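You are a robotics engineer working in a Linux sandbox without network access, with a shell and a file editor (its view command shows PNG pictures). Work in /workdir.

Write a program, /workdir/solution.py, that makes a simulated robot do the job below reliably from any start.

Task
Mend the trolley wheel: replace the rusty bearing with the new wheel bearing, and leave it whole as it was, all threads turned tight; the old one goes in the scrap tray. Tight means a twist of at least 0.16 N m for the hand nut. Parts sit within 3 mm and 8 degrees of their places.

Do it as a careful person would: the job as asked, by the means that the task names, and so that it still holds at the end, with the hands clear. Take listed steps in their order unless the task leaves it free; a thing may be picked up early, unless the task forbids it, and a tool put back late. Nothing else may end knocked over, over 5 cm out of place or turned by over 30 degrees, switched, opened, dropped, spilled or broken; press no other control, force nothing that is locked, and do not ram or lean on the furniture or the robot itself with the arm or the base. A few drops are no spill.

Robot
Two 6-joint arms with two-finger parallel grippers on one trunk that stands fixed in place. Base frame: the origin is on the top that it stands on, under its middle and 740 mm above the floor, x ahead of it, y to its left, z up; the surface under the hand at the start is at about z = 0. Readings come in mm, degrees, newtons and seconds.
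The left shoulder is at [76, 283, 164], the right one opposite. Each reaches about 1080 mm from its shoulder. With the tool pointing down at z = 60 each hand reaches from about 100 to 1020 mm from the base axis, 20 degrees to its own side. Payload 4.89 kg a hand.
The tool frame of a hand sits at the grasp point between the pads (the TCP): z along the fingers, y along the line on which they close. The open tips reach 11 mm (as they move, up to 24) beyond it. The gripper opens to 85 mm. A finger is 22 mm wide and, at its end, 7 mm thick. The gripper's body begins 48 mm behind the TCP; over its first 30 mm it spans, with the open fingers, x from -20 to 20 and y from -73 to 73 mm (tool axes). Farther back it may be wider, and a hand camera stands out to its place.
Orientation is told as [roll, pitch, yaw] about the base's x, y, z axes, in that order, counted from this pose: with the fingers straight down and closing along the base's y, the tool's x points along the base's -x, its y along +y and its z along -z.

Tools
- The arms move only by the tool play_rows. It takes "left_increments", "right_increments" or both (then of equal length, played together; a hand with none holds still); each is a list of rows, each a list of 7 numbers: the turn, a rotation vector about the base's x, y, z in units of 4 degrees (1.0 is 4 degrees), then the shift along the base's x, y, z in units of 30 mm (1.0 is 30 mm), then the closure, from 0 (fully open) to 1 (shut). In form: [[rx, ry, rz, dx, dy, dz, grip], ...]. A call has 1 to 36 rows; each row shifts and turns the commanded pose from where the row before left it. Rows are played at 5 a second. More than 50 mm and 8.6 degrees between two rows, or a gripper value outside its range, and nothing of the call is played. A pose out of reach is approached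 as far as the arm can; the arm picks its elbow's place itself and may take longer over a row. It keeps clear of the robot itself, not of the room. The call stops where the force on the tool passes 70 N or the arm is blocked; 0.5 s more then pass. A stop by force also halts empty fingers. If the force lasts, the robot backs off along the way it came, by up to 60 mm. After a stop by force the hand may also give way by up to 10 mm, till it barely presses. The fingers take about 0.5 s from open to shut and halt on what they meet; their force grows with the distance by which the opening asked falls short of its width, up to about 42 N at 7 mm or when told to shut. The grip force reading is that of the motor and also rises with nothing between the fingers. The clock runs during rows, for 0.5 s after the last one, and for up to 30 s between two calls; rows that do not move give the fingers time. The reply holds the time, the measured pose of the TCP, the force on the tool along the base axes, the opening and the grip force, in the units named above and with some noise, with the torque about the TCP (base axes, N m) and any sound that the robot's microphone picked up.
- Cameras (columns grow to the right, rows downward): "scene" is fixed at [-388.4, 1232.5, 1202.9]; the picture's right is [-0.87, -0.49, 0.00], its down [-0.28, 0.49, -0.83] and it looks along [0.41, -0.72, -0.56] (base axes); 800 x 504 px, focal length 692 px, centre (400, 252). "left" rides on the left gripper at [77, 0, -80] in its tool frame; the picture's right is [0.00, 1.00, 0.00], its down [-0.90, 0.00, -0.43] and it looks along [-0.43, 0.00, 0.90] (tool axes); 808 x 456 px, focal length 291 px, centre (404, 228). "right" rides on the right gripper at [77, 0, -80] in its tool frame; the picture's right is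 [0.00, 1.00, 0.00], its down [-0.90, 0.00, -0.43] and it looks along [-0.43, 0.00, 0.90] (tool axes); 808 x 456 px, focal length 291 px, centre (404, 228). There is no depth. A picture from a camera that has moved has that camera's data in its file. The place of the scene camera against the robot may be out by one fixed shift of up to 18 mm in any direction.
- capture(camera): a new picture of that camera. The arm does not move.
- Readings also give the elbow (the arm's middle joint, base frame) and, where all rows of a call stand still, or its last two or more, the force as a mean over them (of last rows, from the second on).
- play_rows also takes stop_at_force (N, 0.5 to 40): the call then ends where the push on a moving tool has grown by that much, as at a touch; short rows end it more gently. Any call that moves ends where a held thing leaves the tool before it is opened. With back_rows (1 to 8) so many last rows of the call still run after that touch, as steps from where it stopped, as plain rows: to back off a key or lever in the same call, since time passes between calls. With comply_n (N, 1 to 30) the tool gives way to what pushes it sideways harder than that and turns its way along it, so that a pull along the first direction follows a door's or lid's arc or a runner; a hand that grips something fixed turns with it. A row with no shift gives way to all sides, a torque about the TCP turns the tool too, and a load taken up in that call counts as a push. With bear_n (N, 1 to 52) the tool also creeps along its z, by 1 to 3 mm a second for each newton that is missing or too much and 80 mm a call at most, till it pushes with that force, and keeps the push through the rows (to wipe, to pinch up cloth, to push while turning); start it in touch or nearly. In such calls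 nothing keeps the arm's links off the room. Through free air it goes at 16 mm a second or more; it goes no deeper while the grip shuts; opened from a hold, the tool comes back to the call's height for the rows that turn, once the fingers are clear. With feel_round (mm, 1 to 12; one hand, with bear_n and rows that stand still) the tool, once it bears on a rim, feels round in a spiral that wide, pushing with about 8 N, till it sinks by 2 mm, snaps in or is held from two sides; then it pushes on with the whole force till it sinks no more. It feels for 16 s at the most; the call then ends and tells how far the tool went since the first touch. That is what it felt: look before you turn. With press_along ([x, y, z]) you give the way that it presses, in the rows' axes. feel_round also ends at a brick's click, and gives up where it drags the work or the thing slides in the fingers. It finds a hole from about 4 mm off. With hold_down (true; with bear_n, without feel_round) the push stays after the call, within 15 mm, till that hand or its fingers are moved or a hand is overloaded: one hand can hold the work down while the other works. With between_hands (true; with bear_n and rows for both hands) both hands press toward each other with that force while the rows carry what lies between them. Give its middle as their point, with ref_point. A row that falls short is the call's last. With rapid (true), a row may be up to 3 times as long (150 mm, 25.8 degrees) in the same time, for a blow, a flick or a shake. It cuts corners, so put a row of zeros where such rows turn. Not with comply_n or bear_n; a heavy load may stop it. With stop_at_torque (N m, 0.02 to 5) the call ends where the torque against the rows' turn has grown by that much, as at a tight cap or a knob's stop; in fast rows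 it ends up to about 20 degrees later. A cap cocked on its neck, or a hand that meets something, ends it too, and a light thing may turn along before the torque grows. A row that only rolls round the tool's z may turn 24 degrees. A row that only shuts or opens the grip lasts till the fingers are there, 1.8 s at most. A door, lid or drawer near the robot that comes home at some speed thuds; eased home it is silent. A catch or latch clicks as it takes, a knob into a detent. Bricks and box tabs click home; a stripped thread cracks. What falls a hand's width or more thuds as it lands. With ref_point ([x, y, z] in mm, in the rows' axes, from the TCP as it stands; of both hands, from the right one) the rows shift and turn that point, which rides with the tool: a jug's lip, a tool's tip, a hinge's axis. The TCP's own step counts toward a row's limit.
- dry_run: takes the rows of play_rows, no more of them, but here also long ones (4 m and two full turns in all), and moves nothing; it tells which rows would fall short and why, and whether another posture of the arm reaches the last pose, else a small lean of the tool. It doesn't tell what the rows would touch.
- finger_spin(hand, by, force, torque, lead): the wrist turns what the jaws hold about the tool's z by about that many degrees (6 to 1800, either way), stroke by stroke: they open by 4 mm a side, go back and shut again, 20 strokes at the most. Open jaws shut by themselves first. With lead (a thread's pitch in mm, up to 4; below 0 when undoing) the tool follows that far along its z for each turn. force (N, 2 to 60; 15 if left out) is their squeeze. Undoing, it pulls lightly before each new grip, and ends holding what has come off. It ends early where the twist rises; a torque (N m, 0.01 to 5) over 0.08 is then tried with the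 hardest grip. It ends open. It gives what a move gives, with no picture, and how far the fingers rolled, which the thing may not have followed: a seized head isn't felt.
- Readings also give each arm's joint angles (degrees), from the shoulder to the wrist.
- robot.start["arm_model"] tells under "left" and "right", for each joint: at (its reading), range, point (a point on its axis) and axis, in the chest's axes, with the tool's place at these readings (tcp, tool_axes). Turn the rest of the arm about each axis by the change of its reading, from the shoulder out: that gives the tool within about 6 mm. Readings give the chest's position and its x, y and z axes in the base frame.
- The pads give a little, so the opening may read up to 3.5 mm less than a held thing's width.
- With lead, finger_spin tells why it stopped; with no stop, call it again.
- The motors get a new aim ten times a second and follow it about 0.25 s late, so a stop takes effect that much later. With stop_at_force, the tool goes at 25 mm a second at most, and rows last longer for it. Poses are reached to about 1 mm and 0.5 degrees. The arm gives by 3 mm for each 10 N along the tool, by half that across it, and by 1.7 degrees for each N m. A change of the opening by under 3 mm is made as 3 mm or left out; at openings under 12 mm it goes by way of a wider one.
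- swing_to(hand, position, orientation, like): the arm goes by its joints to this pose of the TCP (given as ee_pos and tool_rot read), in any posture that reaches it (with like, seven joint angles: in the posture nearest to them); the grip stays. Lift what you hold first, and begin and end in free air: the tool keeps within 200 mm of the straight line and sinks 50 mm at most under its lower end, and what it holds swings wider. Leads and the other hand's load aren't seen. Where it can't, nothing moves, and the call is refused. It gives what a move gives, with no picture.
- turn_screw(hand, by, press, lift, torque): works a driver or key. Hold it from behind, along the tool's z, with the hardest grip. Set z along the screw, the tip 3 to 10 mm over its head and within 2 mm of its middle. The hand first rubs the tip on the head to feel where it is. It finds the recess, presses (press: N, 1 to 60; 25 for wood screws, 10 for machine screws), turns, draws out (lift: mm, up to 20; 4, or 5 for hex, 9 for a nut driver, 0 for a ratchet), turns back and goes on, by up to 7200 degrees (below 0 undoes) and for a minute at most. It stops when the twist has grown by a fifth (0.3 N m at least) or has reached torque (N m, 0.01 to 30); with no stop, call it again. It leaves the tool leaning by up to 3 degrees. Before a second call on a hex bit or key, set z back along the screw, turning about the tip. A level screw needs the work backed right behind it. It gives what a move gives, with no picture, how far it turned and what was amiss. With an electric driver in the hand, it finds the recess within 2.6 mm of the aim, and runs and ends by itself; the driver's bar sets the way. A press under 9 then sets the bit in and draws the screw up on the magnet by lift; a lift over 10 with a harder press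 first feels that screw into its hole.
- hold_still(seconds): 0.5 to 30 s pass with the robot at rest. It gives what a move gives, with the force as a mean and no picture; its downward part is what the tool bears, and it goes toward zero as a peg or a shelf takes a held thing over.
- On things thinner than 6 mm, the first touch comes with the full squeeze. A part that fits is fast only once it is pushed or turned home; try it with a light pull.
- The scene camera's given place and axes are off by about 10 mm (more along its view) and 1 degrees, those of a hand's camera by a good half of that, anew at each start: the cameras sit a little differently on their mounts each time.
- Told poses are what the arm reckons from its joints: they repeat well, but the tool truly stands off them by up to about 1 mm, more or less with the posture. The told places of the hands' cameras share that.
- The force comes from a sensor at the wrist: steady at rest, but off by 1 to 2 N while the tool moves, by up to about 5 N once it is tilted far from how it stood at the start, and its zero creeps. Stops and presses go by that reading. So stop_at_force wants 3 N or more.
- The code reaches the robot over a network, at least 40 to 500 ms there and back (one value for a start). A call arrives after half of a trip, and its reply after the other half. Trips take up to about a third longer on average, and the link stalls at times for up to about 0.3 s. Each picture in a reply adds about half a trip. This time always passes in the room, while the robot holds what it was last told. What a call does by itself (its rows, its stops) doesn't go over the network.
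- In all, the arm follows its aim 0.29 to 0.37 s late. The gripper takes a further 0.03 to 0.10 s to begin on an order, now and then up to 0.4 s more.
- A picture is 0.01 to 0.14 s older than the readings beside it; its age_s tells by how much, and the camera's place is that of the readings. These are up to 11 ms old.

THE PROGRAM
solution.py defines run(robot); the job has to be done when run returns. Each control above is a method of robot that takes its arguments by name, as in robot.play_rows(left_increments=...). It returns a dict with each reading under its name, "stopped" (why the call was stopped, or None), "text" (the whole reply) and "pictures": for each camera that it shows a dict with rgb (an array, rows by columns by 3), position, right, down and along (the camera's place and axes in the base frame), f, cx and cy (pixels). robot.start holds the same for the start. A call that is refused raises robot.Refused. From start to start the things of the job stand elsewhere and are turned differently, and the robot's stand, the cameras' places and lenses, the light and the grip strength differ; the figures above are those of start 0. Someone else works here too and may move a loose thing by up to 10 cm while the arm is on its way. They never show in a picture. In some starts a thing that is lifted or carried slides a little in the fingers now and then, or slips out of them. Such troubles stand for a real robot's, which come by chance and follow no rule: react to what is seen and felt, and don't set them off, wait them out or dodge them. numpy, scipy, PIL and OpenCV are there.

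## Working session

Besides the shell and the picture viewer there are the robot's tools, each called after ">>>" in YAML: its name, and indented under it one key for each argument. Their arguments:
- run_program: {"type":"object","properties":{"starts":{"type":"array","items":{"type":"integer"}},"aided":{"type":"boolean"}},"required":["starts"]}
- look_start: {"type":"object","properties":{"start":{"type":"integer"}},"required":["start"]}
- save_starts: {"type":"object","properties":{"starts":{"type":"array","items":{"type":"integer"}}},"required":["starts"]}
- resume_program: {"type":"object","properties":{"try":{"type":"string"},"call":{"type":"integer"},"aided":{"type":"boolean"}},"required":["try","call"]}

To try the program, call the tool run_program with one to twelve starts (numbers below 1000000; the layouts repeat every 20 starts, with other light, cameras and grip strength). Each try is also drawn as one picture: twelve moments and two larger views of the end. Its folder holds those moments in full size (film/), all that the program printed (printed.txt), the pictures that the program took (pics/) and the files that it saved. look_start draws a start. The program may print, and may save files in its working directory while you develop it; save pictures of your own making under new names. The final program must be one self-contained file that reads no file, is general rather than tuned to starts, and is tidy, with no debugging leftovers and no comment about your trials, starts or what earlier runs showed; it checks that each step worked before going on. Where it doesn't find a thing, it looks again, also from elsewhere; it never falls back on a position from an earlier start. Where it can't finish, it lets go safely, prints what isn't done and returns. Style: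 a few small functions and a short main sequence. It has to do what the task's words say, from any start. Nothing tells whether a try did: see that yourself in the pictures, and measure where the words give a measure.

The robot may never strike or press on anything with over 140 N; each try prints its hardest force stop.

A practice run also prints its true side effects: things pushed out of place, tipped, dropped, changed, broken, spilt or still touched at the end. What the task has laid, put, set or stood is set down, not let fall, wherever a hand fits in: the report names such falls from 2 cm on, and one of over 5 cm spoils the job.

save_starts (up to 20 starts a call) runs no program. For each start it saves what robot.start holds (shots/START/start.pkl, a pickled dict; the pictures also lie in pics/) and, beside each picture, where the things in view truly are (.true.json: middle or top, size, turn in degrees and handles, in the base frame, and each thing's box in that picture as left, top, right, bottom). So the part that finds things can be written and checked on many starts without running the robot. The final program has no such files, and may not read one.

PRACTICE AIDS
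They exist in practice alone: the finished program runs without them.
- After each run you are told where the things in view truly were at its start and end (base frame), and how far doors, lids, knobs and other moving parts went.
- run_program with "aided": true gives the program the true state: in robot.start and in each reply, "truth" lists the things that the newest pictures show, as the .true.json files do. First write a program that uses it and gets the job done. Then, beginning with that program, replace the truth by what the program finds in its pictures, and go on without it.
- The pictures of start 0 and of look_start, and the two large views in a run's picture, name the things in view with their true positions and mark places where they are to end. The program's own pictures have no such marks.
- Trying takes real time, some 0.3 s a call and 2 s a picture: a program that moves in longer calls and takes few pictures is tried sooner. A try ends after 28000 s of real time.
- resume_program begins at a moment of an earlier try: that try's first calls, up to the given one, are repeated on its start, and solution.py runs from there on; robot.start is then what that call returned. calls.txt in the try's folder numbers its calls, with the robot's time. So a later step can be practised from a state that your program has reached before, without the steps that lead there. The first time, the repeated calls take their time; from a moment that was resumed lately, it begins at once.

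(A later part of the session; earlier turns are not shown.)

```bash
cd /workdir && sed -n 1,420p solution.py
```

```text
"""Mend the trolley wheel: strip the axle, scrap the rusty bearing, build up again with the new one.

The right arm does the work and sees with its own camera. Lengths are in mm, angles in degrees.
A pose is (x, y, z, pitch, yaw): of the TCP for the hand, of the middle for a part.
"""
from contextlib import suppress
from dataclasses import dataclass
from itertools import islice

import cv2
import numpy as np
from scipy.ndimage import maximum_filter
from scipy.optimize import least_squares
from scipy.spatial.transform import Rotation

AXLE_TOP = 157
THREAD_PITCH = 1.75
THREAD_LENGTH = 11  # how far the nut travels from the thread's start to its seat
TRAY_SIZE = (130, 100, 30)
TRAY_FLOOR = 4
LEAFLET_SIZE = (193, 420, 265)
LEAFLET_SLOPE = 2.0
WALL_GAP = 11  # the least room between the table's far edge and the wall
PLATE_TOP = 6
BRACKET = [(41, 75, 0, 0, PLATE_TOP), (13, 24, 0, -79, 17), (13, 24, 0, 79, 17), (3, 75, 39, 0, 32)]  # box and top
WHEEL_FOOT, RIM_TOP = 45, 87  # of the wheel on the axle
LEAN = -33  # the hand's pitch at which the palm passes beside the axle
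PITCHES = (0, LEAN, 20, -20, 40, -40, 57, 65)  # at which the hand can work at the table
YAWS = range(-165, 226, 15)
HOVER = 65  # the last stretch down is made slowly, by feel
SPARE = 14  # of the open fingers over a part's width
SEEN, FAINT = 0.38, 0.26  # the least match that counts as seeing a part: anywhere, and where it is expected
STROKE = 166  # the wrist joint turns the nut from this far on one side to as far on the other
TIGHT = 0.24  # N m, well above the least twist that counts
UP = np.array([0, 0, 1.0, 0, 0])


class Trouble(Exception):
    """A step did not work."""


# Geometry

def spin(section, count=24, phase=0.0):
    """The (radius, height) vectors of a section, each turned to so many angles round the z axis."""
    radius, height = np.reshape(section, (-1, 2)).T[..., None]
    angle = 2 * np.pi * (np.arange(count) + phase) / count
    return np.stack([radius * np.cos(angle), radius * np.sin(angle), height + 0 * angle], -1).reshape(-1, 3)


def lattice(*axes):
    """Every combination of the values given for each axis, one to a row."""
    return np.stack(np.meshgrid(*axes, indexing='ij'), -1).reshape(-1, len(axes)).astype(float)


def around(centre, reach, step):
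    offsets = np.arange(-reach, reach + step / 2, step)
    return lattice(offsets, offsets) + centre[:2]


def apart(a, b):
    """The distance between places as seen from above."""
    return np.linalg.norm(np.asarray(a)[..., :2] - np.asarray(b)[..., :2], axis=-1)


def unit(vectors):
    return vectors / np.maximum(np.linalg.norm(vectors, axis=-1, keepdims=True), 1e-9)


def placed(points, places):
    """The points of a level model at each place (x, y) or (x, y, yaw)."""
    yaw = np.radians(places[:, 2:3]) if places.shape[1] > 2 else np.zeros((len(places), 1))
    x, y, z = points.T
    return np.stack([places[:, :1] + x * np.cos(yaw) - y * np.sin(yaw),
                     places[:, 1:2] + x * np.sin(yaw) + y * np.cos(yaw), z + 0 * yaw], -1)


def local(points, place):
    """The x and y of points in the axes of a thing at (x, y, yaw)."""
    x, y, yaw = points[..., 0] - place[0], points[..., 1] - place[1], np.radians(place[2])
    return x * np.cos(yaw) + y * np.sin(yaw), y * np.cos(yaw) - x * np.sin(yaw)


def tilted(poses):
    """A part's axes in the base frame."""
    return Rotation.from_euler('yz', poses[..., 3:], degrees=True)


def attitude(pitch, yaw, roll=0):
    """The tool's axes in the base frame."""
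    return Rotation.from_euler('xyz', [roll, pitch, yaw], degrees=True) * Rotation.from_rotvec([0, np.pi, 0])


def wrist_at(pose):
    return pose[:3] - attitude(*pose[3:]).apply([0, 0, 242])


def fingertip(width):
    """How far the fingertips reach beyond the TCP at this opening."""
    return np.sqrt(57.5 ** 2 - (width / 2 - 5.5) ** 2) - 33


def finger_reach(width, pitch):
    """How far the lowest corner of a finger is below the TCP."""
    return fingertip(width) * np.cos(np.radians(pitch)) + 11 * abs(np.sin(np.radians(pitch)))


def finger_points(width, side):
    """Points on one finger and its linkage, in the tool frame."""
    tip, inner = fingertip(width), width / 2
    sections = [(tip, 11, inner, inner + 7), (tip - 18, 11, inner, inner + 10),
                (tip - 36, 13, inner, inner + 16), (tip - 50, 19, inner, inner + 32), (-48, 20, 0, 73)]
    return np.vstack([lattice([-x, 0, x], side * np.linspace(near, far, 3), [z]) for z, x, near, far in sections])


# The parts

@dataclass
class Grip:
    """How the hand holds a part: its pitch against the part's, and the part's middle in the tool frame."""
    part: 'Part'
    width: float
    pitch: float
    offset: np.ndarray

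    def hand_at(self, pose):
        pitch = pose[3] + self.pitch
        return np.r_[pose[:3] - attitude(pitch, pose[4]).apply(self.offset), pitch, pose[4]]

    def part_at(self, pose):
        return np.r_[pose[:3] + attitude(*pose[3:]).apply(self.offset), pose[3] - self.pitch, pose[4]]

    def righting(self):
        """The hand's pitches, first those at which letting go does most to right the part."""
        return sorted(PITCHES, key=lambda pitch: self.part.awry(pitch - self.pitch))


class Part:
    """A round part, the way up that it goes on the axle.

    profile: (radius, height, colour from there on) from the bore on top round to the bore underneath.
    seat: the height of its underside on the axle.
    rests: the pitches at which it can lie still; a broad part may also be propped up by something.
    grips: the ways to grip it when it is upright, first the one that takes it along the axle.
    upturned: the weight of a match upside down; over 1 where that side has the faint lines.
    """

    def __init__(self, name, profile, seat, rests, *grips, upturned=0.9):
        self.name, self.rests, self.upturned = name, rests, upturned
        self.radius, self.height = np.max([corner[:2] for corner in profile], 0)
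        self.section = np.array([corner[:2] for corner in profile]) - [0, self.height / 2]
        self.seat = seat + self.height / 2
        self.reversible = 180 not in rests
        self.propped = tuple(abs(pitch - tilt) for pitch in rests for tilt in (10, 20, 30, 42) if self.radius > 25)
        self.grips = [self.upright_grip(*grip) for grip in grips]
        self.grip = self.grips[0]
        self.model([corner[2] for corner in profile[:-1]])

    def model(self, colours):
        """Sample the faces, and the lines between them with the normals on their two sides."""
        runs = np.diff(self.section, axis=0)
        normals = unit(runs[:, ::-1] * [-1, 1])
        counts = np.ceil(np.linalg.norm(runs, axis=1) / 6).astype(int)
        band = np.repeat(np.arange(len(runs)), counts)
        middles = self.section[band] + runs[band] * np.concatenate([(np.arange(n) + 0.5) / n for n in counts])[:, None]
        self.faces, self.normals = spin(middles, 12), spin(normals[band], 12)
        self.colours = np.repeat(np.array(colours)[band], 12)
        before, after = np.r_[0, :len(runs)], np.r_[:len(runs), len(runs) - 1]
        convex = (runs[before] * normals[after]).sum(1) >= 0
        before, after = before[convex], after[convex]
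        crease = ((normals[before] * normals[after]).sum(1) < 0.5) | (before == after)
        crease |= np.array(colours)[before] != np.array(colours)[after]
        self.lines = np.vstack([spin(self.section[convex]), spin(middles)])
        self.tangents = np.vstack([spin([(1, 0)] * len(before), phase=6), spin(runs[band])])
        self.sides = [np.vstack([spin(normals[side]), spin(normals[band], phase=phase)])
                      for side, phase in ((before, -0.5), (after, 0.5))]
        self.creases = np.repeat(np.r_[crease, np.zeros(len(band), bool)], 24)

    def depth(self, pitch):
        """How far the part reaches below its middle at this pitch."""
        return (np.stack([abs(np.sin(np.radians(pitch))), -np.cos(np.radians(pitch))], -1) @ self.section.T).max(-1)

    def lean(self, pitch):
        """By how much this pitch is off the part's right way up."""
        off = abs((pitch + 180) % 360 - 180)
        return min(off, 180 - off) if self.reversible else off

    def awry(self, pitch):
        """How bad it is to let go at this pitch: the part falls upright, or stays on its side, or tumbles."""
        lean = self.lean(pitch)
        if lean < np.degrees(np.arctan2(2 * self.radius, self.height)) - 3:
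            return lean
        return 90 + min(rest / 2 + 5 * abs(lean - rest) for rest in self.rests)

    def points(self, pose):
        return tilted(pose).apply(spin(self.section, 12)) + pose[:3]

    def upright_grip(self, width, hold, pitch=0, ahead=0):
        """A grip with the fingertips hold above the part's underside, and its axis ahead of their middle."""
        rise = attitude(pitch, 0).inv().apply([0, 0, self.height / 2 - hold])
        return Grip(self, width, pitch, rise + [ahead, 0, fingertip(width)])

    def loose_grip(self, pitch, hand_pitch):
        """A grip round the part's widest, as deep as what it lies on allows."""
        width = 2 * self.radius
        below = finger_reach(width, hand_pitch) - (fingertip(width) - 9) * np.cos(np.radians(hand_pitch))
        drop = attitude(hand_pitch, 0).inv().apply([0, 0, min(0, self.depth(pitch) - 1.5 - below)])
        return Grip(self, width, hand_pitch - pitch, drop + [0, 0, fingertip(width) - 9])


def sleeve(radius, height, colour):
    return [(6.7, height, colour), (radius, height, colour), (radius, 0, colour), (6.7, 0, '')]


def bearing(metal, seal):
    return [(6.3, 19, metal), (8.5, 19, seal), (12, 19, metal), (14.4, 19, metal), (14.4, 8, metal), (19, 8, metal),
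            (19, 0, metal), (14, 0, seal), (9, 0, metal), (6.3, 0, '')]


def upended(profile):
    top = max(height for _, height, _ in profile)
    return [(radius, top - height, profile[i - 1][2]) for i, (radius, height, _) in enumerate(profile)][::-1]


TYRE = [(14.7, 54, 'dark'), (22, 54, 'dark'), (22, 42, 'dark'), (49.7, 42, 'grey'), (57, 41, 'grey'),
        (61.5, 35, 'grey'), (62.5, 27, 'grey')]
DOME = [(0.1, 20.4, 'red'), (6, 20, 'red'), (10.5, 18, 'red'), (13, 15.3, 'red'), (13.8, 12.5, 'red'),
        (13.8, 0, 'red'), (6.2, 0, '')]
DISC = [(6.7, 11, 'yellow'), (15.5, 11, 'yellow'), (15.5, 6, 'yellow'), (28, 6, 'yellow'), (28, 0, 'yellow'),
        (6.7, 0, '')]
KNOB = [(6.4, 15, 'steel'), (19.7, 15, 'steel'), (19.7, 3, 'steel'), (11, 3, 'steel'), (11, 0, 'steel'), (6.4, 0, '')]
CAP = Part('hub cap', DOME, 145.5, (0, 90, 180), (28, 3), upturned=1.15)
NUT = Part('hand nut', KNOB, 128, (0, 90, 180), (39.5, 2.5), upturned=1.08)
COLLAR = Part('axle collar', sleeve(13, 9, 'grey'), 118, (0, 90), (26, 2))
GUARD = Part('thread guard', DISC, 107, (0, 180), (56, 1.5), (31, 7))
TOP_BEARING = Part('upper bearing', upended(bearing('steel', 'blue')), 88, (0, 80, 180), (38, 13))
WHEEL = Part('wheel', TYRE[:-1] + upended(TYRE), WHEEL_FOOT, (0,), (44, 46.5), (44, 47, 20), (44, 47, -20))
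SPACER = Part('spacer', sleeve(11, 32, 'yellow'), 56, (0, 90), (22, 16, LEAN, 4))
NEW_BEARING = Part('new bearing', bearing('steel', 'blue'), 37, (0, 100, 180), (29, 12, LEAN, 7))
OLD_BEARING = Part('rusty bearing', bearing('rust', 'plain'), 37, (0, 100, 180), (29, 12, LEAN, 7))
STACK = [OLD_BEARING, SPACER, WHEEL, TOP_BEARING, GUARD, COLLAR, NUT, CAP]


# Seeing

GRID = 205, 270
CELLS = 4 * lattice(*map(range, GRID)) - [60, 600]


class View:
    """One picture of the hand's camera.

    mount is the camera's shift and turn on its holder. screens are the points of solids that block its sight,
    canopies those of solids that hide only what is lower than the wheel.
    """

    def __init__(self, picture, mount, screens, canopies):
        self.picture, self.mount = picture, mount
        rgb = cv2.GaussianBlur(picture['rgb'].astype(np.float32), (0, 0), 0.8)
        red, yellow = np.moveaxis(-np.diff(np.log(rgb + 8)), -1, 0)
        green, warm, light = 0.4 * yellow - 0.6 * red, red + yellow, rgb.mean(-1)
        sample = (green > 0.08) & (abs(warm - 0.13) < 0.25) & (light > 45)
        tint, level = (np.median(warm[sample]), np.median(light[sample])) if sample.any() else (0.13, 100)
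        masks = {'table': (green > 0.075) & (abs(warm - tint) < 0.17) & (light > 0.3 * level),
                 'red': (red > 0.55) & (yellow < 0.38 * red),
                 'rust': (red > 0.22) & (yellow > 0.38 * red) & (yellow < 1.6 * red),
                 'yellow': (yellow > 0.55) & (yellow > 1.6 * red),
                 'blue': warm - tint < -0.2,
                 'dark': light < 0.45 * level}
        masks['thing'] = ~masks['table']
        masks['not red'] = ~masks['red']
        masks['plain'] = np.float16(0.4) * ~(masks['red'] | masks['yellow'])
        masks['grey'] = masks['steel'] = masks['thing'] & ~masks['dark'] & (abs(warm - tint) < 0.3)
        self.level = level
        self.layers = {**masks, 'tone': np.log(rgb + 0.3 * level).astype(np.float16)}
        self.hidden, self.roofed = self.cover(*screens), self.cover(*canopies)
        self.hidden[[0, -1]] = self.hidden[:, [0, -1]] = True

    def camera(self):
        """Its place and its axes."""
        axes = np.array([self.picture[name] for name in ('right', 'down', 'along')]).T
        turn = Rotation.from_rotvec(self.mount[3:], degrees=True).as_matrix()
        return self.picture['position'] + axes @ self.mount[:3], axes @ turn

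    def pixels(self, points):
        eye, axes = self.camera()
        ray = (points - eye) @ axes
        return ray[..., :2] / np.maximum(ray[..., 2:], 1) * self.picture['f'] + [self.picture['cx'], self.picture['cy']]

    def cover(self, *solids):
        """The mask of the convex hull of each solid's points, as far as they are in front of the camera."""
        mask, (eye, axes) = np.zeros(self.picture['rgb'].shape[:2], np.uint8), self.camera()
        for points in solids:
            corners = self.pixels(points[(points - eye) @ axes[:, 2] > 1]).round().astype(np.int32)
            if len(corners):
                cv2.fillConvexPoly(mask, cv2.convexHull(corners), 1)
        return mask > 0

    def read(self, layer, points):
        """The layer's value at each point: 1 or 0 for a colour, and NaN where the point is out of sight."""
        u, v = np.moveaxis(self.pixels(points).round().astype(int), -1, 0)
        where = v.clip(0, self.hidden.shape[0] - 1), u.clip(0, self.hidden.shape[1] - 1)
        values = self.layers[layer][where].astype(np.float32)
        values[self.hidden[where] | self.roofed[where] & (points[..., 2] < WHEEL_FOOT)] = np.nan
        return values


def best_place(views, probes, places):
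    """The place that best shows the colours which the (points, colour) probes call for, and how well it does."""
    score = np.ones(len(places))
    for batch in np.array_split(np.arange(len(places)), 8):
        for points, name in probes:
            seen = np.hstack([view.read(name, placed(points, places[batch])) for view in views])
            score[batch] *= np.nansum(seen, 1) / np.maximum(np.isfinite(seen).sum(1), 0.7 * len(points))
    near = np.linalg.norm(places - places[score.argmax()], axis=1) < 10
    return places[near & (score >= 0.95 * score.max())].mean(0), score.max()


def share(which, values, count, weights=1.0):
    """For each of count poses the mean of its values; less where most of them are out of sight."""
    total, seen, whole = (np.bincount(which, weights * each, count)
                          for each in (np.nan_to_num(values), values >= 0, np.ones(len(which))))
    return total / np.maximum(seen, 0.7 * whole + 1e-6)


def face_match(view, part, poses, blur):
    """The share of the faces toward the camera that have their colour. Steel mirrors the table unless it faces up."""
    turns = tilted(poses)
    which, face = np.nonzero(unit(turns.inv().apply(view.camera()[0] - poses[:, :3])) @ part.normals.T > 0.3)
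    axes, colours, values = turns.as_matrix()[which], part.colours[face], np.zeros(len(face))
    points = poses[which, :3] + np.einsum('nij,nj->ni', axes, part.faces[face])
    colours = np.where((colours == 'steel') & ((axes[:, 2] * part.normals[face]).sum(1) < 0.4), 'plain', colours)
    for name in {'plain', *part.colours}:
        values[colours == name] = view.read(name, points[colours == name])
    return share(which, values, len(poses), np.where(colours == 'plain', 0.2, 1))


def halo_match(view, part, poses, blur):
    """How well the part's colour ends where the part does."""
    eye, axes = view.camera()
    sight = unit(poses[:, :3] - eye)
    across = unit(np.cross(sight, axes[:, 1]))
    ring = spin((np.hypot(part.radius, part.height / 2) + blur + 1, 0), 16)
    points = poses[:, None, :3] + ring @ np.stack([across, np.cross(sight, across), sight], 1)
    return 1 - 0.7 * np.nansum(view.read(part.colours[0], points), 1) / len(ring)


def line_match(view, part, poses, blur):
    """The contrast across the part's outline and creases."""
    turns = tilted(poses)
    eyes = turns.inv().apply(view.camera()[0] - poses[:, :3])
    grazing = 0.2 * np.linalg.norm(eyes, axis=1, keepdims=True)
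    one, other = (eyes @ normals.T > (normals * part.lines).sum(1) + grazing * abs(normals[:, 2])
                  for normals in part.sides)
    which, line = np.nonzero((one != other) | one & part.creases)
    sight = eyes[which] - part.lines[line]
    across = unit(np.cross(part.tangents[line], sight)) * np.linalg.norm(sight, axis=1)[:, None] / view.picture['f']
    tones = [view.read('tone', poses[which, :3] + np.einsum('nij,nj->ni', turns.as_matrix()[which], points))
             for points in (part.lines[line] - blur * across, part.lines[line] + blur * across)]
    step = ((tones[0] - tones[1]) ** 2).sum(1) ** 0.75
    return share(which, step / (step + 0.1), len(poses))


def match(view, part, poses, blur):
    """From 0 to 1, how well the view shows the part in each pose, give or take blur pixels."""
    probe = part.radius * np.vstack([spin([(0.55, 0), (0.85, 0)], 4), UP[:3]])
    coloured = np.nansum(view.read(part.colours[0], poses[:, None, :3] + probe), 1) > 0
    usual = (poses[:, 3] == 0) & ((poses[:, 2] == part.seat) | (poses[:, 2] < part.height / 2 + 5))
    score = coloured * np.select([usual, poses[:, 3] == 180, np.isin(poses[:, 3], part.rests)],
                                 [1, part.upturned, 0.9], 0.8)
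    for test, count in ((halo_match, len(poses)), (face_match, 3000), (line_match, 600)):
        score[np.argsort(-score)[count:]] = 0
        if score.any():
            score[score > 0] *= test(view, part, poses[score > 0], blur)
    return score


def agreed(views, part, poses, blur, witnesses):
    """The match of each pose in those few of the views that show it best."""
    return np.sort([match(view, part, poses, blur) for view in views], 0)[-witnesses:].mean(0)


def sighting(views, part, poses, witnesses=1):
    """Where near the given poses the views show the part best, and how well they do."""
    if not views or not len(poses):
        return np.zeros(5), 0
    score, best, batches = np.zeros(len(poses)), [], len(poses) // 20000 + 1
    for first in range(batches):
        score[first::batches] = agreed(views, part, poses[first::batches], 3, witnesses)
    while len(best) < 10 and score.max() > 0:
        best.append(poses[score.argmax()])
        score[np.linalg.norm((poses - best[-1]) * [1, 1, 3, 1, 0.15], axis=1) < 10] = 0
    best, dice = np.array(best or poses[:1]), np.random.default_rng(0)
    spread = np.where(np.isin(best[:, None, 3:4], part.rests), [1, 1, 0, 0, 5], [1, 1, 1.5, 2, 5])
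    for scale, blur in ((2, 3), (1.4, 2.5), (1, 2), (0.6, 1.5), (0.3, 1.2), (0.15, 1.2)):
        trials = best[:, None] + dice.normal(size=(len(best), 60, 5)) * scale * spread
        trials[:, 0] = best
        trials[..., 2] = np.maximum(trials[..., 2], part.depth(trials[..., 3]))
        score = agreed(views, part, trials.reshape(-1, 5), blur, witnesses).reshape(len(best), -1)
        best = trials[np.arange(len(best)), score.argmax(1)]
    return best[score.max(1).argmax()], score.max()


def resting(part, floors, pitches):
    """The poses in which the part lies at these pitches on each of the (x, y, z) floors."""
    ways = [(0, 0, part.depth(pitch), pitch, yaw)
            for pitch in pitches for yaw in range(0, 360, 30 if pitch % 180 else 360)]
    return (np.pad(floors, ((0, 0), (0, 2)))[:, None] + np.reshape(ways, (-1, 5))).reshape(-1, 5)


def bare_table(views):
    """For each of the cells, how far the views show bare table all round it."""
    bare = np.zeros(len(CELLS), bool)
    for view in views:
        bare |= view.read('table', np.pad(CELLS, ((0, 0), (0, 1)))) == 1
    bare = cv2.medianBlur(bare.reshape(GRID).astype(np.uint8), 3)
    return 4 * cv2.distanceTransform(np.pad(bare, 1), cv2.DIST_L2, 5)[1:-1, 1:-1].ravel()


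def occupied(views, height):
```

```bash
cd /workdir && sed -n 420,780p solution.py
```

```text
def occupied(views, height):
    """For each of the cells, whether most of the views show some thing close to it at this height."""
    points = np.pad(CELLS, ((0, 0), (0, 1)), constant_values=height)
    votes = np.nansum([view.read('thing', points) - 0.5 for view in views], 0)
    return maximum_filter(votes.reshape(GRID), 5).ravel() > 0


def find_axle(views):
    probes = [(spin((9, 160)), 'red'), (spin((25, 113)), 'yellow'), (spin((44, 82)), 'dark'), (spin((55, 86)), 'grey')]
    places = lattice(np.arange(100, 520, 3), np.arange(-300, 300, 3))
    return max((best_place([view], probes, places) for view in views), key=lambda found: found[1])


def find_bracket(views, axle):
    """The (x, y, yaw) of the bracket under the axle, from its two clamps."""
    probes = [(lattice([-6, 6], [-95, -85, 85, 95], [12]), 'thing'), (lattice([-30, 30], [-88, 88], [0]), 'table')]
    return best_place(views, probes, lattice(axle[:1], axle[1:], np.arange(-90, 90, 3)))[0]


def find_tray(views, places):
    """The tray's (x, y, yaw) among rough places, and how well it fits."""
    def rim(grow):
        x, y, z = TRAY_SIZE[0] / 2 + grow, TRAY_SIZE[1] / 2 + grow, TRAY_SIZE[2]
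        along = np.linspace(-0.85, 0.85, 6)
        return np.vstack([lattice(along * x, [-y, y], [z]), lattice([-x, x], along * y, [z])])

    xy, _ = best_place(views, [(spin((42, 30)), 'red'), (spin((92, 15)), 'not red')], places)
    places = lattice(*(value + np.arange(-24, 25, 3) for value in xy), np.arange(0, 180, 4))
    return best_place(views, [(rim(-5), 'red'), (rim(-15), 'red'), (rim(8), 'not red')], places)


def find_leaflet(views, axle):
    """The (x, y, yaw) of the middle of the leaflet's front edge, and how well it fits."""
    half, across = LEAFLET_SIZE[1] / 2, np.linspace(-200, 200, 14)
    rise = lattice([10, 30, 50], [-1, 1], [0])
    rise[:, 2] = rise[:, 0] * LEAFLET_SLOPE
    probes = [(lattice([4], across, [4 * LEAFLET_SLOPE]), 'thing'), (lattice([-7], across, [0]), 'table'),
              (rise * [1, half - 10, 1], 'thing'), (lattice([-7, 5], [-half - 14, half + 14], [0]), 'table')]
    places = lattice(axle[0] + np.arange(60, 260, 5), axle[1] + np.arange(-240, 241, 10), np.arange(-18, 19, 2))
    return best_place(views, probes, places)


def reach_of_blob(view, name, points, directions):
    """How far the patch of colour that lies over the points reaches in each direction of the picture."""
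    r, g, b = np.moveaxis(cv2.GaussianBlur(view.picture['rgb'].astype(np.float32), (0, 0), 0.8), -1, 0)
    strength = {'red': r - np.maximum(g, b), 'yellow': np.minimum(r, g) - b, 'dark': view.level - (r + g + b) / 3}[name]
    over = view.cover(points)
    if not over.any():
        raise Trouble('the wheel is out of sight')
    labels = cv2.connectedComponents((strength > np.percentile(strength[over], 75) / 2).astype(np.uint8))[1]
    label = np.bincount(labels[over], minlength=2)[1:].argmax() + 1
    return (np.argwhere(labels == label)[:, ::-1] @ directions.T).max(0, initial=-1e4) + 0.3


def calibrate(views, mount, axle):
    """Fit the camera's mount, in place, to the outlines of rim, guard and cap. Gives the axle and the misfit."""
    dome = [(13.8 * np.cos(t), 158.5 + 8.2 * np.sin(t)) for t in np.radians([0, 20, 40, 60, 80])]
    solids = {'dark': spin((49.7, 86.8), 36), 'yellow': spin([(28.4, 107.8), (28.4, 113.3)], 36),
              'red': spin([(13.8, 145.9)] + dome, 36)}
    outlines = []
    for view in views:
        foot, top = view.pixels(np.array([[*axle, 88], [*axle, 166]]))
        for name, points in solids.items():
            directions = spin((1, 0), 18)[:, :2]
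            if name != 'red':
                directions = directions[directions @ (top - foot) < 0.1 * np.linalg.norm(top - foot)]
            outlines.append((view, points, directions, reach_of_blob(view, name, points + [*axle, 0], directions)))

    def misfit(x):
        mount[:] = x[:6]
        return np.concatenate([(view.pixels(points + [*x[6:], 0]) @ directions.T).max(0) - reach
                               for view, points, directions, reach in outlines] + [x[:3] / 5, x[3:6] * 2])

    x = np.r_[mount, axle]
    for loss in ('soft_l1', 'cauchy'):
        x = least_squares(misfit, x, loss=loss, f_scale=0.7).x
    return x[6:], np.median(abs(misfit(x)))


# Moving

def steps(route, stride=40):
    """The poses along a route, near enough to one another for rows."""
    poses = []
    for start, end in zip(route, route[1:]):
        count = max(np.linalg.norm((end - start)[:3]) / stride, np.linalg.norm((end - start)[3:]) / 7.5, 1)
        poses.extend(np.linspace(start, end, int(np.ceil(count)) + 1)[1:])
    return poses


class Hand:
    """The right hand and its camera."""

    def __init__(self, robot):
        self.robot = robot
        self.opening = self.wide = 85  # what the fingers are asked for now, and when they were last open
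        self.grip = None
        self.told = ''  # the robot's replies since the fingers last shut
        self.mount = np.zeros(6)
        self.note(robot.start)
        self.lens = self.turn.inv().apply(robot.start['pictures']['right']['position'] - self.pose[:3])

    def note(self, reply):
        roll, pitch, yaw = reply['right_tool_rot']
        pan, self.wrist = reply['right_joint angles'][0], reply['right_joint angles'][6]
        yaw += 360 * round((pan - self.wrist - yaw) / 360)
        self.pose = np.r_[reply['right_ee_pos'], pitch, yaw]
        self.turn = attitude(pitch, yaw, roll)
        self.width = reply['right_gripper_width']
        self.twist = abs(reply['right_torque'][2])
        self.told += reply['text']

    def holds(self):
        return self.grip is not None and self.width > self.opening + 3

    def increments(self, rows):
        return [[*map(float, np.divide(row, [4, 4, 4, 30, 30, 30])), 1 - self.opening / 85] for row in rows]

    def play(self, rows, **options):
        """Play rows of turn (degrees) and shift (mm). True if they were stopped short."""
        for first in range(0, len(rows), 36):
            try:
                reply = self.robot.play_rows(right_increments=self.increments(rows[first:first + 36]), **options)
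            except self.robot.Refused as refusal:
                raise Trouble('the robot refused a move') from refusal
            self.note(reply)
            if self.grip and not self.holds():
                raise Trouble(f'the {self.grip.part.name} is not in the fingers')
            if reply['stopped']:
                return True
        return False

    def rows(self, poses):
        turns = [self.turn] + [attitude(*pose[3:]) for pose in poses]
        shifts = np.diff([self.pose] + list(poses), axis=0)[:, :3]
        return [np.r_[(b * a.inv()).as_rotvec(degrees=True), shift] for a, b, shift in zip(turns, turns[1:], shifts)]

    def can_reach(self, route):
        """Whether the arm can follow the route and has some turn to spare at its end."""
        poses = steps([self.pose, *route])
        rows = self.rows(poses[::len(poses) // 32 + 1] + [poses[-1] + [0, 0, 0, 0, spare] for spare in (-6, 6)])
        try:
            return 'every row is in reach' in self.robot.dry_run(right_increments=self.increments(rows))['text']
        except self.robot.Refused:
            return False

    def feel_to(self, pose, force):
        """Go slowly toward a pose. True if a push of this force ended the move."""
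        return self.play(self.rows(steps([self.pose, pose])), stop_at_force=force)

    def move(self, *route):
        stopped = self.play(self.rows(steps([self.pose, *route], 32)) + [np.zeros(6)] * 2)
        if stopped or np.linalg.norm(self.pose - route[-1]) > 6:
            raise Trouble('the hand was stopped on its way')

    def roll(self, degrees, rise=0.0, stride=23.5, **options):
        count = int(abs(degrees) // stride) + 1
        return self.play([np.array([0, 0, degrees, 0, 0, rise]) / count] * count, **options)

    def open_to(self, width):
        self.opening = self.wide = width
        self.grip = None
        self.play([np.zeros(6)])

    def close(self, grip):
        self.opening = grip.width - 10
        self.play([np.zeros(6)])
        if not -4.5 < self.width - grip.width < 2.5:
            raise Trouble(f'the fingers did not get the {grip.part.name}')
        self.grip, self.told = grip, ''

    def let_go(self):
        self.open_to(self.wide)

    def look(self, canopies):
        picture = dict(self.robot.capture(camera='right')['pictures']['right'])
        picture['position'] = self.pose[:3] + self.turn.apply(self.lens)
        screens = [self.turn.apply(finger_points(self.width, side)) + self.pose[:3] for side in (-1, 1)]
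        if self.grip:
            screens.append(self.grip.part.points(self.grip.part_at(self.pose)))
        return View(picture, self.mount, screens, canopies)


def arm_points(pose, width, shoulder):
    """Points of fingers, gripper, camera and wrist in the base frame, and the radius round each."""
    fingers = np.vstack([finger_points(width, side) for side in (-1, 1)])
    body = np.vstack([lattice([-30, 0, 30], [-35, 0, 35], [-88, -120, -150]),
                      lattice([45, 65, 85], [-15, 15], [-80, -105]), lattice([-12, 12], [-63, -30, 0, 30, 63], [-62])])
    turn = attitude(*pose[3:])
    along, wrist = turn.apply([0, 0, 1]), wrist_at(pose)
    out = wrist[:2] - shoulder
    pan = np.arctan2(out[1], out[0]) - np.arcsin(min(1, 133 / np.linalg.norm(out)))
    across = np.array([-np.sin(pan), np.cos(pan), 0])
    inner = wrist - 100 * unit(np.cross(along, across))
    housings = [wrist + 60 * along, wrist, inner, inner - 65 * across, inner - 130 * across]
    return (np.vstack([turn.apply(np.vstack([fingers, body])) + pose[:3], housings]),
            np.repeat([0, 12, 50], [len(fingers), len(body), len(housings)]))


# The bench

def outside(points, place, half_x, half_y, middle_x=0, middle_y=0):
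    """How far points are outside a box of a thing at (x, y, yaw), as seen from above."""
    x, y = local(points, place)
    return np.maximum(abs(x - middle_x) - half_x, abs(y - middle_y) - half_y)


class Bench:
    """What stands where."""

    def __init__(self, views, axle):
        self.axle = axle
        self.bracket = find_bracket(views, axle)
        self.poses = {part: self.seated(part) for part in STACK}
        self.room = bare_table(views)
        self.far_edge = CELLS[self.room > 30, 0].max(initial=0) + 28
        self.side_edge = CELLS[self.room > 30, 1].min(initial=0) - 30
        self.tray, tray_fit = find_tray(views, CELLS[self.room == 0][::2])
        self.leaflet, leaflet_fit = find_leaflet(views, axle)
        if leaflet_fit < 0.3:
            self.leaflet[0] = self.far_edge
        if tray_fit < 0.5:
            raise Trouble('the scrap tray is not to be seen')

    def seated(self, part):
        return np.r_[self.axle, part.seat, 0, 0]

    def on_axle(self, pose):
        return apart(pose, self.axle) < 8

    def has_wheel(self):
        return WHEEL in self.poses and bool(self.on_axle(self.poses[WHEEL]))

    def off_tray(self, points):
        return outside(points, self.tray, TRAY_SIZE[0] / 2, TRAY_SIZE[1] / 2)

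    def off_leaflet(self, points):
        return outside(points, self.leaflet, LEAFLET_SIZE[0] / 2, LEAFLET_SIZE[1] / 2, LEAFLET_SIZE[0] / 2)

    def canopies(self):
        """Points of the leaflet's upper part, and of the wheel while it is on the axle."""
        front = lattice(np.linspace(WHEEL_FOOT, LEAFLET_SIZE[2], 8), np.linspace(-0.5, 0.5, 8))
        front = front @ [[1 / LEAFLET_SLOPE, 0, 1], [0, LEAFLET_SIZE[1], 0]]
        return [*placed(front, self.leaflet[None])] + [WHEEL.points(self.seated(WHEEL))] * self.has_wheel()

    def height(self, points, margin, but=None, axle=True):
        """The top of whatever is within margin of each point, leaving out one part and maybe all on the axle.

        The wall behind the table has no top.
        """
        discs = [(self.axle, 28, 37), (self.axle, 7, AXLE_TOP)] * axle
        for part, pose in self.poses.items():
            if part is not but and (axle or not self.on_axle(pose)):
                middles = tilted(pose).apply(part.section[:, 1:] * [0, 0, 1]) + pose[:3]
                discs += [(middle, radius, middle[2] + radius * abs(np.sin(np.radians(pose[3]))))
                          for middle, radius in zip(middles, part.section[:, 0])]
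        slope = ((local(points, self.leaflet)[0] + margin + 5) * LEAFLET_SLOPE).clip(0, LEAFLET_SIZE[2])
        wall = self.off_tray(points) + 3
        return np.max([*(top * (apart(points, middle) < radius + margin) for middle, radius, top in discs),
                       *(top * (outside(points, self.bracket, *box) < margin) for *box, top in BRACKET),
                       np.where(abs(wall) < margin + 3, TRAY_SIZE[2], TRAY_FLOOR * (wall < 0)),
                       slope * (self.off_leaflet(points) < margin + 10),
                       np.where(points[:, 0] + margin > self.far_edge + WALL_GAP, np.inf, 0)], 0)

    def possible(self, part, spots, pitches):
        """The poses in which the part could be at these spots: on table, tray, bracket, wheel or axle."""
        free = (spots[:, 0] < self.far_edge) & (spots[:, 1] > self.side_edge + 20)
        free &= (self.off_leaflet(spots) > 15) & (apart(spots, self.axle) > 25)
        plate, *walls = (outside(spots, self.bracket, *box) for *box, _ in BRACKET)
        for other, pose in self.poses.items():
            if other is not part and not self.on_axle(pose):
                free &= apart(spots, pose) > other.radius
        floors = np.c_[spots, np.select([plate < 0, self.off_tray(spots) < 0], [PLATE_TOP, TRAY_FLOOR])]
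        poses = [resting(part, floors[free & (np.min(walls, 0) > 6)], pitches)]
        if part is not WHEEL and self.has_wheel():
            floors[:, 2] = RIM_TOP
            flat = [pitch for pitch in pitches if pitch % 180 == 0]
            poses.append(resting(part, floors[free & (apart(spots, self.axle) < WHEEL.radius)], flat))
        if self.on_axle(spots).any():
            poses.append(self.seated(part) + np.arange(0, AXLE_TOP + part.height / 2 - part.seat, 2)[:, None] * UP)
        return np.vstack(poses)

    def note(self, part, pose):
        """Take down where a part was seen; on the axle its place is known better than it is seen."""
        if self.on_axle(pose):
            pose = self.seated(part) + (pose[2] - part.seat) * (pose[2] > part.seat + 5) * UP
        self.poses[part] = pose

    def room_for(self, part):
        """For each of the cells, how much room the part would have round it there."""
        inland = np.minimum(self.far_edge - CELLS[:, 0] - 20, CELLS[:, 1] - self.side_edge)
        room = [self.room, apart(CELLS, self.axle) - 90, self.off_tray(CELLS), self.off_leaflet(CELLS) - 40,
                inland - (0 if part is WHEEL else 60)]
        room += [apart(CELLS, pose) - other.radius - (25 if other.grip.pitch or part.grip.pitch else 0)
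                 for other, pose in self.poses.items() if other is not part]
        return np.min(room, 0) - part.radius


# Handling

class Job:
    """The hand at the bench."""

    def __init__(self, robot):
        self.hand = Hand(robot)
        self.bench = None
        self.missed = np.empty((0, 5))  # the poses in which the hand has tried for a part in vain
        self.shoulders = np.array([robot.start['arm_model'][side]['point'][0][:2] for side in ('right', 'left')])

    def headroom(self, pose, width, margin, floor=0, **ignored):
        """How far the hand, and any load that isn't ignored, are above whatever is within margin of them."""
        points, radii = arm_points(pose, width, self.shoulders[0])
        if self.hand.grip and not ignored:
            points = np.vstack([points, self.hand.grip.part.points(self.hand.grip.part_at(pose))])
            radii = np.pad(radii, (0, len(points) - len(radii)))
        ground = self.bench.height(points, radii + margin, **ignored) if self.bench else LEAFLET_SIZE[2]
        return (points[:, 2] - radii - np.maximum(ground, floor)).min()

    def hand_poses(self, grip, place, yaws=YAWS):
        """The poses in which the open hand is clear when it has the part in this place, the best first."""
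        ranked = []
        for yaw in yaws:
            pose = grip.hand_at(np.r_[place[:4], yaw])
            floor = place[2] - grip.part.depth(place[3])
            pose[2] = max(pose[2], floor + 1.5 + finger_reach(grip.width, pose[3]))
            clear = sum(self.headroom(pose, grip.width + SPARE, margin, but=grip.part,
                                      axle=not self.bench.on_axle(place)) > 0 for margin in (2, 10, 22))
            if clear and apart(wrist_at(pose), self.shoulders[0]) > 250:
                clear += 2 * np.isfinite(self.headroom(pose, grip.width + SPARE, 30))  # well off the wall
                misses = (apart(pose, self.missed) < 15) & (abs((yaw - self.missed[:, 4] + 90) % 180 - 90) < 40)
                ranked.append((abs(yaw - 90 * (pose[3] < 0)) - 100 * clear + 400 * misses.sum(), pose))
        return [pose for _, pose in sorted(ranked, key=lambda entry: entry[0])]

    def route(self, goal, beyond):
        """The legs up, across and down to the goal, if the hand can get there and beyond. Loads are carried low."""
        hand, start = self.hand, self.hand.pose
        first, last = (np.r_[wrist_at(pose), 0, pose[4]] for pose in (start, goal))
        for via in ([], [first, np.r_[self.shoulders[0] + 300, 0, 0, (start[4] + goal[4]) / 2], last]):
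            flat = np.array(steps([pose * (1 - UP) for pose in (start, start, *via, goal)], 30))
            height = np.array([15 - self.headroom(pose, hand.width, 25, WHEEL.height) for pose in flat])
            if np.isinf(height).any() and not via:
                continue
            height = maximum_filter(height.clip(max=350), 3)
            height = np.minimum(np.maximum.accumulate(height), np.maximum.accumulate(height[::-1])[::-1])
            if np.linalg.norm(flat - flat[0], axis=1).max() < 8:
                height[:] = max(start[2], goal[2])
            height = np.maximum(height, 0 if hand.grip else np.linspace(start[2], goal[2], len(flat)))
            across = flat + height[:, None] * UP
            if hand.can_reach([*across, goal, beyond]):
                return across[:1], across[1:], [goal]
        return None

    def go(self, goals, above=0):
        """Bring the hand so far above the first of the goals that it can reach. Gives that goal, or None."""
        for goal in goals:
            route = self.route(goal + above * UP, goal)
            if route:
                for leg in route:
                    if np.linalg.norm(leg[-1] - self.hand.pose) > 1.5:
                        self.hand.move(*leg)
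                return goal
```

```bash
cd /workdir && sed -n 780,1110p solution.py; cp solution.py dev/clean_v4.py
```

```text
                return goal
        return None

    def look(self):
        return self.hand.look(self.bench.canopies() if self.bench else [])

    def views_from(self, choices):
        """A picture from each list of poses in which the hand can reach one."""
        return [self.look() for poses in choices if self.go(poses) is not None]

    def survey(self, yaw=0):
        """Pictures of the whole table from high up."""
        stands = (380, -280, 0), (350, -280, 25), (300, 0, 25), (380, 120, 0)
        return self.views_from([np.array([x, y, 420, pitch, yaw])] for x, y, pitch in stands)

    def look_at(self, point, distance, yaws=(-45, 45, 135)):
        """Pictures of a point from several sides."""
        def poses(yaw):
            for pitch, extra, turn in lattice([0, -25, 25, 45, -45], [0, 50, 100], [0, 30, -30]):
                pose = np.r_[point[:3] - attitude(pitch, yaw + turn).apply([0, 0, distance + extra]), pitch, yaw + turn]
                if self.headroom(pose, self.hand.width, 30) > 10:
                    yield pose
        return self.views_from(map(poses, yaws))

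    def map_bench(self, yaw):
        """Find the axle, set the camera right by looking at the wheel from several sides, and map the table."""
        views = self.survey(yaw)
        axle, fit = find_axle(views)
        if fit < 0.35:
            raise Trouble('the wheel is not to be seen')
        self.bench = Bench(views, axle)
        close = self.views_from([np.r_[axle, 0, 0, 0] + offset] for offset in (
            (0, 0, 270, 0, 0), (0, 0, 200, 0, 0), (0, -90, 210, 0, 0), (0, -30, 210, LEAN, 75),
            (0, 0, 200, 0, 160), (0, 0, 270, 0, 160)))
        axle, misfit = calibrate(close, self.hand.mount, axle)
        if misfit > 1 or len(close) < 4:
            raise Trouble('the wheel does not look as it should')
        self.bench = Bench(views + close, axle)
        self.search(NEW_BEARING, views + close)

    def search(self, part, views, where=True):
        """Go through what looks like the part from afar, in these cells, till a closer look bears it out."""
        bench, found, best = self.bench, None, FAINT
        bench.poses.pop(part, None)
        right, left = apart(CELLS, self.shoulders[:, None])
        taken = np.any([occupied(views, 2 * part.depth(pitch) - 2) for pitch in part.rests], 0)
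        taken |= apart(CELLS, bench.axle) < WHEEL.radius
        within_reach = (right > 200) & (left > 110) & (apart(CELLS, [0, 0]) > 65)
        poses = bench.possible(part, CELLS[where & taken & within_reach], part.rests)
        for witnesses in (2, 2, 1, 1, 1, 1):
            guess, _ = sighting(views, part, poses, witnesses)
            pose, close = guess, self.look_at(guess, 100)
            for reach, pitches in ((30, part.rests), (12, part.propped)):
                pose, fit = sighting(close, part, bench.possible(part, around(pose, reach, 3), pitches), 2)
                fit *= 0.85 ** (apart(pose, self.missed) < 15).sum()
                if fit > best:
                    found, best = pose, fit
            if best > SEEN:
                break
            poses = poses[np.linalg.norm((poses - guess)[:, :3], axis=1) > 25]
        if found is None:
            raise Trouble(f'the {part.name} is not to be found')
        bench.note(part, found)

    def spot_tray(self):
        for survey in (False, True):
            views = self.survey() if survey else self.look_at(np.r_[self.bench.tray[:2], 0], 200, [0])
            if views:
                tray, fit = find_tray(views, around(self.bench.tray, 140, 8))
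                if fit > 0.5:
                    self.bench.tray = tray
                    return
        raise Trouble('the scrap tray is not to be seen')

    def ways_to_grip(self, part):
        """(grip, part's pose, hand's poses): first as it goes on the axle, then those that can right it best."""
        place = self.bench.poses[part]
        sides = [place, place * [1, 1, 1, -1, 1] + [0, 0, 0, 0, 180]] if place[3] % 180 else [place]
        ways = [(grip, side) for grip in part.grips for side in sides if part.lean(side[3]) < 55]
        if part is not WHEEL and not self.bench.on_axle(place):
            ways += sorted(((part.loose_grip(side[3], pitch), side) for pitch in PITCHES for side in sides),
                           key=lambda way: part.awry(way[0].righting()[0] - way[0].pitch) // 15)
        for grip, side in ways:
            yield grip, side, self.hand_poses(grip, side, side[4] % 360 + [-360, 0] if place[3] % 180 else YAWS)

    def approach(self, part):
        """Bring the open hand over the part. Gives the grip, and the part's pose as that grip has it."""
        for grip, place, poses in self.ways_to_grip(part):
            pose = self.go(poses, HOVER)
            if pose is not None:
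                self.hand.open_to(grip.width + SPARE)
                return grip, np.r_[place[:4], pose[4]]
        raise Trouble(f'the {part.name} is out of reach')

    def stays(self, part):
        """Whether one picture shows the part still as it was last seen. Takes down just where it shows it."""
        bench, before = self.bench, self.bench.poses[part]
        poses = np.vstack([before, bench.possible(part, around(before, 9, 3), part.rests)])
        pose, fit = sighting([self.look()], part, poses)
        if fit > FAINT:
            bench.note(part, pose)
        return fit > FAINT and np.linalg.norm((bench.poses[part] - before)[:4]) < 5

    def examine(self, part):
        """Find out from several sides where and how the part lies."""
        before = self.bench.poses[part]
        self.search(part, [self.look()] + self.look_at(before, 150), apart(CELLS, before) < 130)

    def between_fingers(self, part):
        pose, fit = sighting([self.look()], part, self.bench.poses[part][None])
        return fit > FAINT and apart(pose, self.bench.poses[part]) < 5

    def pick_up(self, part):
        """Grip the part where it is by now, and lift it. True if it is held just as it goes on the axle."""
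        hand, bench = self.hand, self.bench
        for by_feel in (False, False, True):
            grip, place = self.approach(part)
            if by_feel or self.stays(part):
                pose = grip.hand_at(np.r_[bench.poses[part][:3], place[3:]])
                self.missed = np.vstack([self.missed, pose])
                if hand.feel_to(pose, 4) and hand.pose[2] > pose[2] + 2.5:
                    raise Trouble(f'something is in the way of the fingers at the {part.name}')
                if by_feel or bench.on_axle(place) or self.between_fingers(part):
                    break
                hand.move(hand.pose + HOVER * UP)
            self.examine(part)
        hand.close(grip)
        del bench.poses[part]
        self.missed = self.missed[:0]
        self.lift()
        return grip is part.grip and place[3] == 0 and place[2] < part.height / 2 + TRAY_FLOOR + 1

    def lift(self):
        """Raise the load gently; off the axle, if it is on it."""
        hand, part, rise = self.hand, self.hand.grip.part, 15
        place = hand.grip.part_at(hand.pose)
        if self.bench.on_axle(place):
            if part is NUT and place[2] < NUT.seat + THREAD_LENGTH + 5:
                self.unscrew()
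            rise = max(AXLE_TOP + 15 + part.height / 2 - hand.grip.part_at(hand.pose)[2], 2)
        if hand.feel_to(hand.pose + rise * UP, 20 if part is CAP else 14):
            hand.let_go()
            raise Trouble(f'the {part.name} is stuck')

    def release(self, place):
        """Let go of the load in this place, draw the hand back, and see how the part has come to rest."""
        hand, part = self.hand, self.hand.grip.part
        hand.let_go()
        self.bench.poses[part] = place
        hand.move(hand.pose + HOVER * UP)
        if not self.stays(part):
            self.examine(part)

    def set_down(self, spots_for, floor):
        """Stand the load on the first spot that will do, as near to its right way up as the grip allows."""
        hand, grip = self.hand, self.hand.grip
        for pitch in np.subtract(grip.righting(), grip.pitch):
            for spot in islice(spots_for(grip.part), 30):
                pose = self.go(self.hand_poses(grip, np.r_[spot, floor + grip.part.depth(pitch), pitch])[:5], HOVER)
                if pose is not None:
                    hand.feel_to(pose - 12 * UP, 3)
                    if hand.pose[2] < pose[2] + 10:
                        return self.release(grip.part_at(pose))
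        raise Trouble(f'there is no room for the {grip.part.name}')

    def spots_for(self, part):
        """Spots in easy reach on the bare table, the roomiest and nearest first. The wheel's spot is kept free."""
        bench, (right, left) = self.bench, apart(CELLS, self.shoulders[:, None])
        ease = np.min([right - 280, 800 - right, left - 270, apart(CELLS, [0, 0]) - 130], 0)
        room = np.minimum(bench.room_for(part), ease)
        if part is not WHEEL and bench.has_wheel():
            for spot in islice(self.spots_for(WHEEL), 1):
                room = np.minimum(room, apart(CELLS, spot) - WHEEL.radius - part.radius)
        score = np.minimum(room, 50) + 0.15 * np.minimum(ease, 100)
        score -= 0.04 * apart(CELLS, bench.axle) + 0.1 * local(CELLS, bench.leaflet)[0].clip(0)
        score[room < 10] = -np.inf
        while np.isfinite(score.max()):
            spot = CELLS[score.argmax()]
            score[apart(CELLS, spot) < 25] = -np.inf
            if self.hand_poses(part.grip, np.r_[spot, part.height / 2, 0]):
                yield spot

    def park(self):
        self.set_down(self.spots_for, 0)

    def regrip_nut(self, rise, wrist):
        """Open, turn the wrist joint back to this angle and grip the nut again, so high above its seat."""
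        self.hand.open_to(NUT.grip.width + 12)
        self.hand.roll(self.hand.wrist - wrist)
        self.hand.move(NUT.grip.hand_at(np.r_[self.bench.axle, NUT.seat + rise, 0, self.hand.pose[4]]))
        self.hand.close(NUT.grip)

    def unscrew(self):
        """Turn the nut, stroke by stroke, till a light pull lifts it."""
        start, lead = NUT.grip.part_at(self.hand.pose)[2] - NUT.seat, THREAD_PITCH * 2 * STROKE / 360
        for stroke in range(14):
            self.regrip_nut(min(start + stroke * lead, THREAD_LENGTH), STROKE)
            self.hand.roll(2 * STROKE, lead)
            if not self.hand.feel_to(self.hand.pose + 7 * UP, 4):
                return
        self.hand.let_go()
        raise Trouble('the hand nut does not come off')

    def tighten(self):
        """Run the nut down till the twist rises, then turn on in small steps till it is tight."""
        hand, left, small_steps = self.hand, THREAD_LENGTH, 0
        while hand.twist < TIGHT:
            if left < -10:
                raise Trouble('the hand nut does not get tight')
            if hand.wrist > STROKE - 10:
                self.regrip_nut(max(left, 0), -STROKE)
            before, small_steps = hand.wrist, small_steps - 1
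            if small_steps > 0:
                hand.roll(-2.5)
            elif hand.roll(before - STROKE, THREAD_PITCH * (before - STROKE) / 360, 10, stop_at_torque=0.08):
                small_steps, hand.twist = 20, 0
            left -= THREAD_PITCH * (hand.wrist - before) / 360
        if left > 3:
            raise Trouble('the hand nut binds before it is down')

    def put_on(self):
        """Lower the load down the axle to its seat, fasten it, let go and see that it sits."""
        hand, bench, part = self.hand, self.bench, self.hand.grip.part
        pose = self.go(self.hand_poses(part.grip, bench.seated(part)), AXLE_TOP + 15 + part.height / 2 - part.seat)
        if pose is None:
            raise Trouble('the axle is out of reach')
        home = pose[2] + THREAD_LENGTH * (part is NUT)
        for attempt in range(4):
            if attempt:
                hand.play([np.zeros(6)] * 5, bear_n=8, feel_round=4, press_along=[0, 0, -1])
            hand.feel_to(np.r_[hand.pose[:2], home - 9, pose[3:]], 16 if part is CAP else 6)
            if hand.pose[2] < home + 7 and (part is not CAP or 'snap' in hand.told):
                break
        else:
            raise Trouble(f'the {part.name} does not go home on the axle')
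        if part is NUT:
            self.tighten()
        self.release(bench.seated(part))
        if (bench.poses[part] != bench.seated(part)).any():
            raise Trouble(f'the {part.name} does not sit in its place')

    def free_hand(self):
        """Put away what the hand still holds, or else open it and draw it back."""
        if self.hand.holds():
            self.lift()
            self.park()
        else:
            self.hand.let_go()
            self.hand.feel_to(self.hand.pose + HOVER * UP, 10)

    def recover(self, part, attempt):
        """After a mishap, get the hand free and find out where the part is."""
        self.free_hand()
        views = self.look_at(self.hand.pose * (1 - UP), 260, [0])
        views += self.look_at(self.bench.seated(WHEEL), 200, [0, 120]) + self.survey(30 * (attempt % 3 - 1))
        with suppress(Trouble):  # the part may be lying on it
            self.spot_tray()
        self.search(part, views)


# The steps

def take_off(job, part):
    job.pick_up(part)
    job.park()


def scrap(job, part):
    job.pick_up(part)
    job.spot_tray()
    job.set_down(lambda _: [job.bench.tray[:2]], TRAY_FLOOR)
    job.spot_tray()
    if job.bench.off_tray(job.bench.poses[part]) > -10:
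        raise Trouble(f'the {part.name} is not in the scrap tray')


def refit(job, part):
    for _ in range(5):
        if job.pick_up(part):
            return job.put_on()
        job.park()
    raise Trouble(f'the {part.name} cannot be gripped the right way up')


def persist(job, step, part, attempts=10):
    for attempt in range(attempts):
        try:
            if attempt:
                job.recover(part, attempt)
            return step(job, part)
        except Trouble:
            if attempt == attempts - 1:
                raise


def get_ready(robot, job):
    """Move the left arm out of the way and map the bench, from other sides if need be."""
    shift = (np.array([160, 220, 710]) - robot.start['left_ee_pos']) / 30 / 14
    robot.play_rows(left_increments=[[0, 0, 0, *map(float, shift), 0]] * 14)
    for yaw in (0, 40):
        with suppress(Trouble):
            return job.map_bench(yaw)
    return job.map_bench(-40)


def withdraw(job):
    """Leave nothing in the fingers and take the hand well clear."""
    hand = job.hand
    with suppress(Trouble):
        job.free_hand()
    with suppress(Trouble):
        if hand.holds():
            hand.feel_to(hand.pose * (1 - UP), 3)
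        hand.let_go()
        hand.feel_to(hand.pose + max(300 - hand.pose[2], 2) * UP, 10)


def run(robot):
    job = Job(robot)
    to_do = [(take_off, part) for part in STACK[:0:-1]] + [(scrap, OLD_BEARING)]
    to_do += [(refit, part) for part in [NEW_BEARING] + STACK[1:]]
    try:
        get_ready(robot, job)
        while to_do:
            persist(job, *to_do[0])
            to_do.pop(0)
        print('The wheel is mended and the rusty bearing is in the scrap tray.')
    except Trouble as trouble:
        print(f'Stopped, as {trouble}. Not done:',
              ', '.join(f'{step.__name__.replace("_", " ")} the {part.name}' for step, part in to_do))
    withdraw(job)
```

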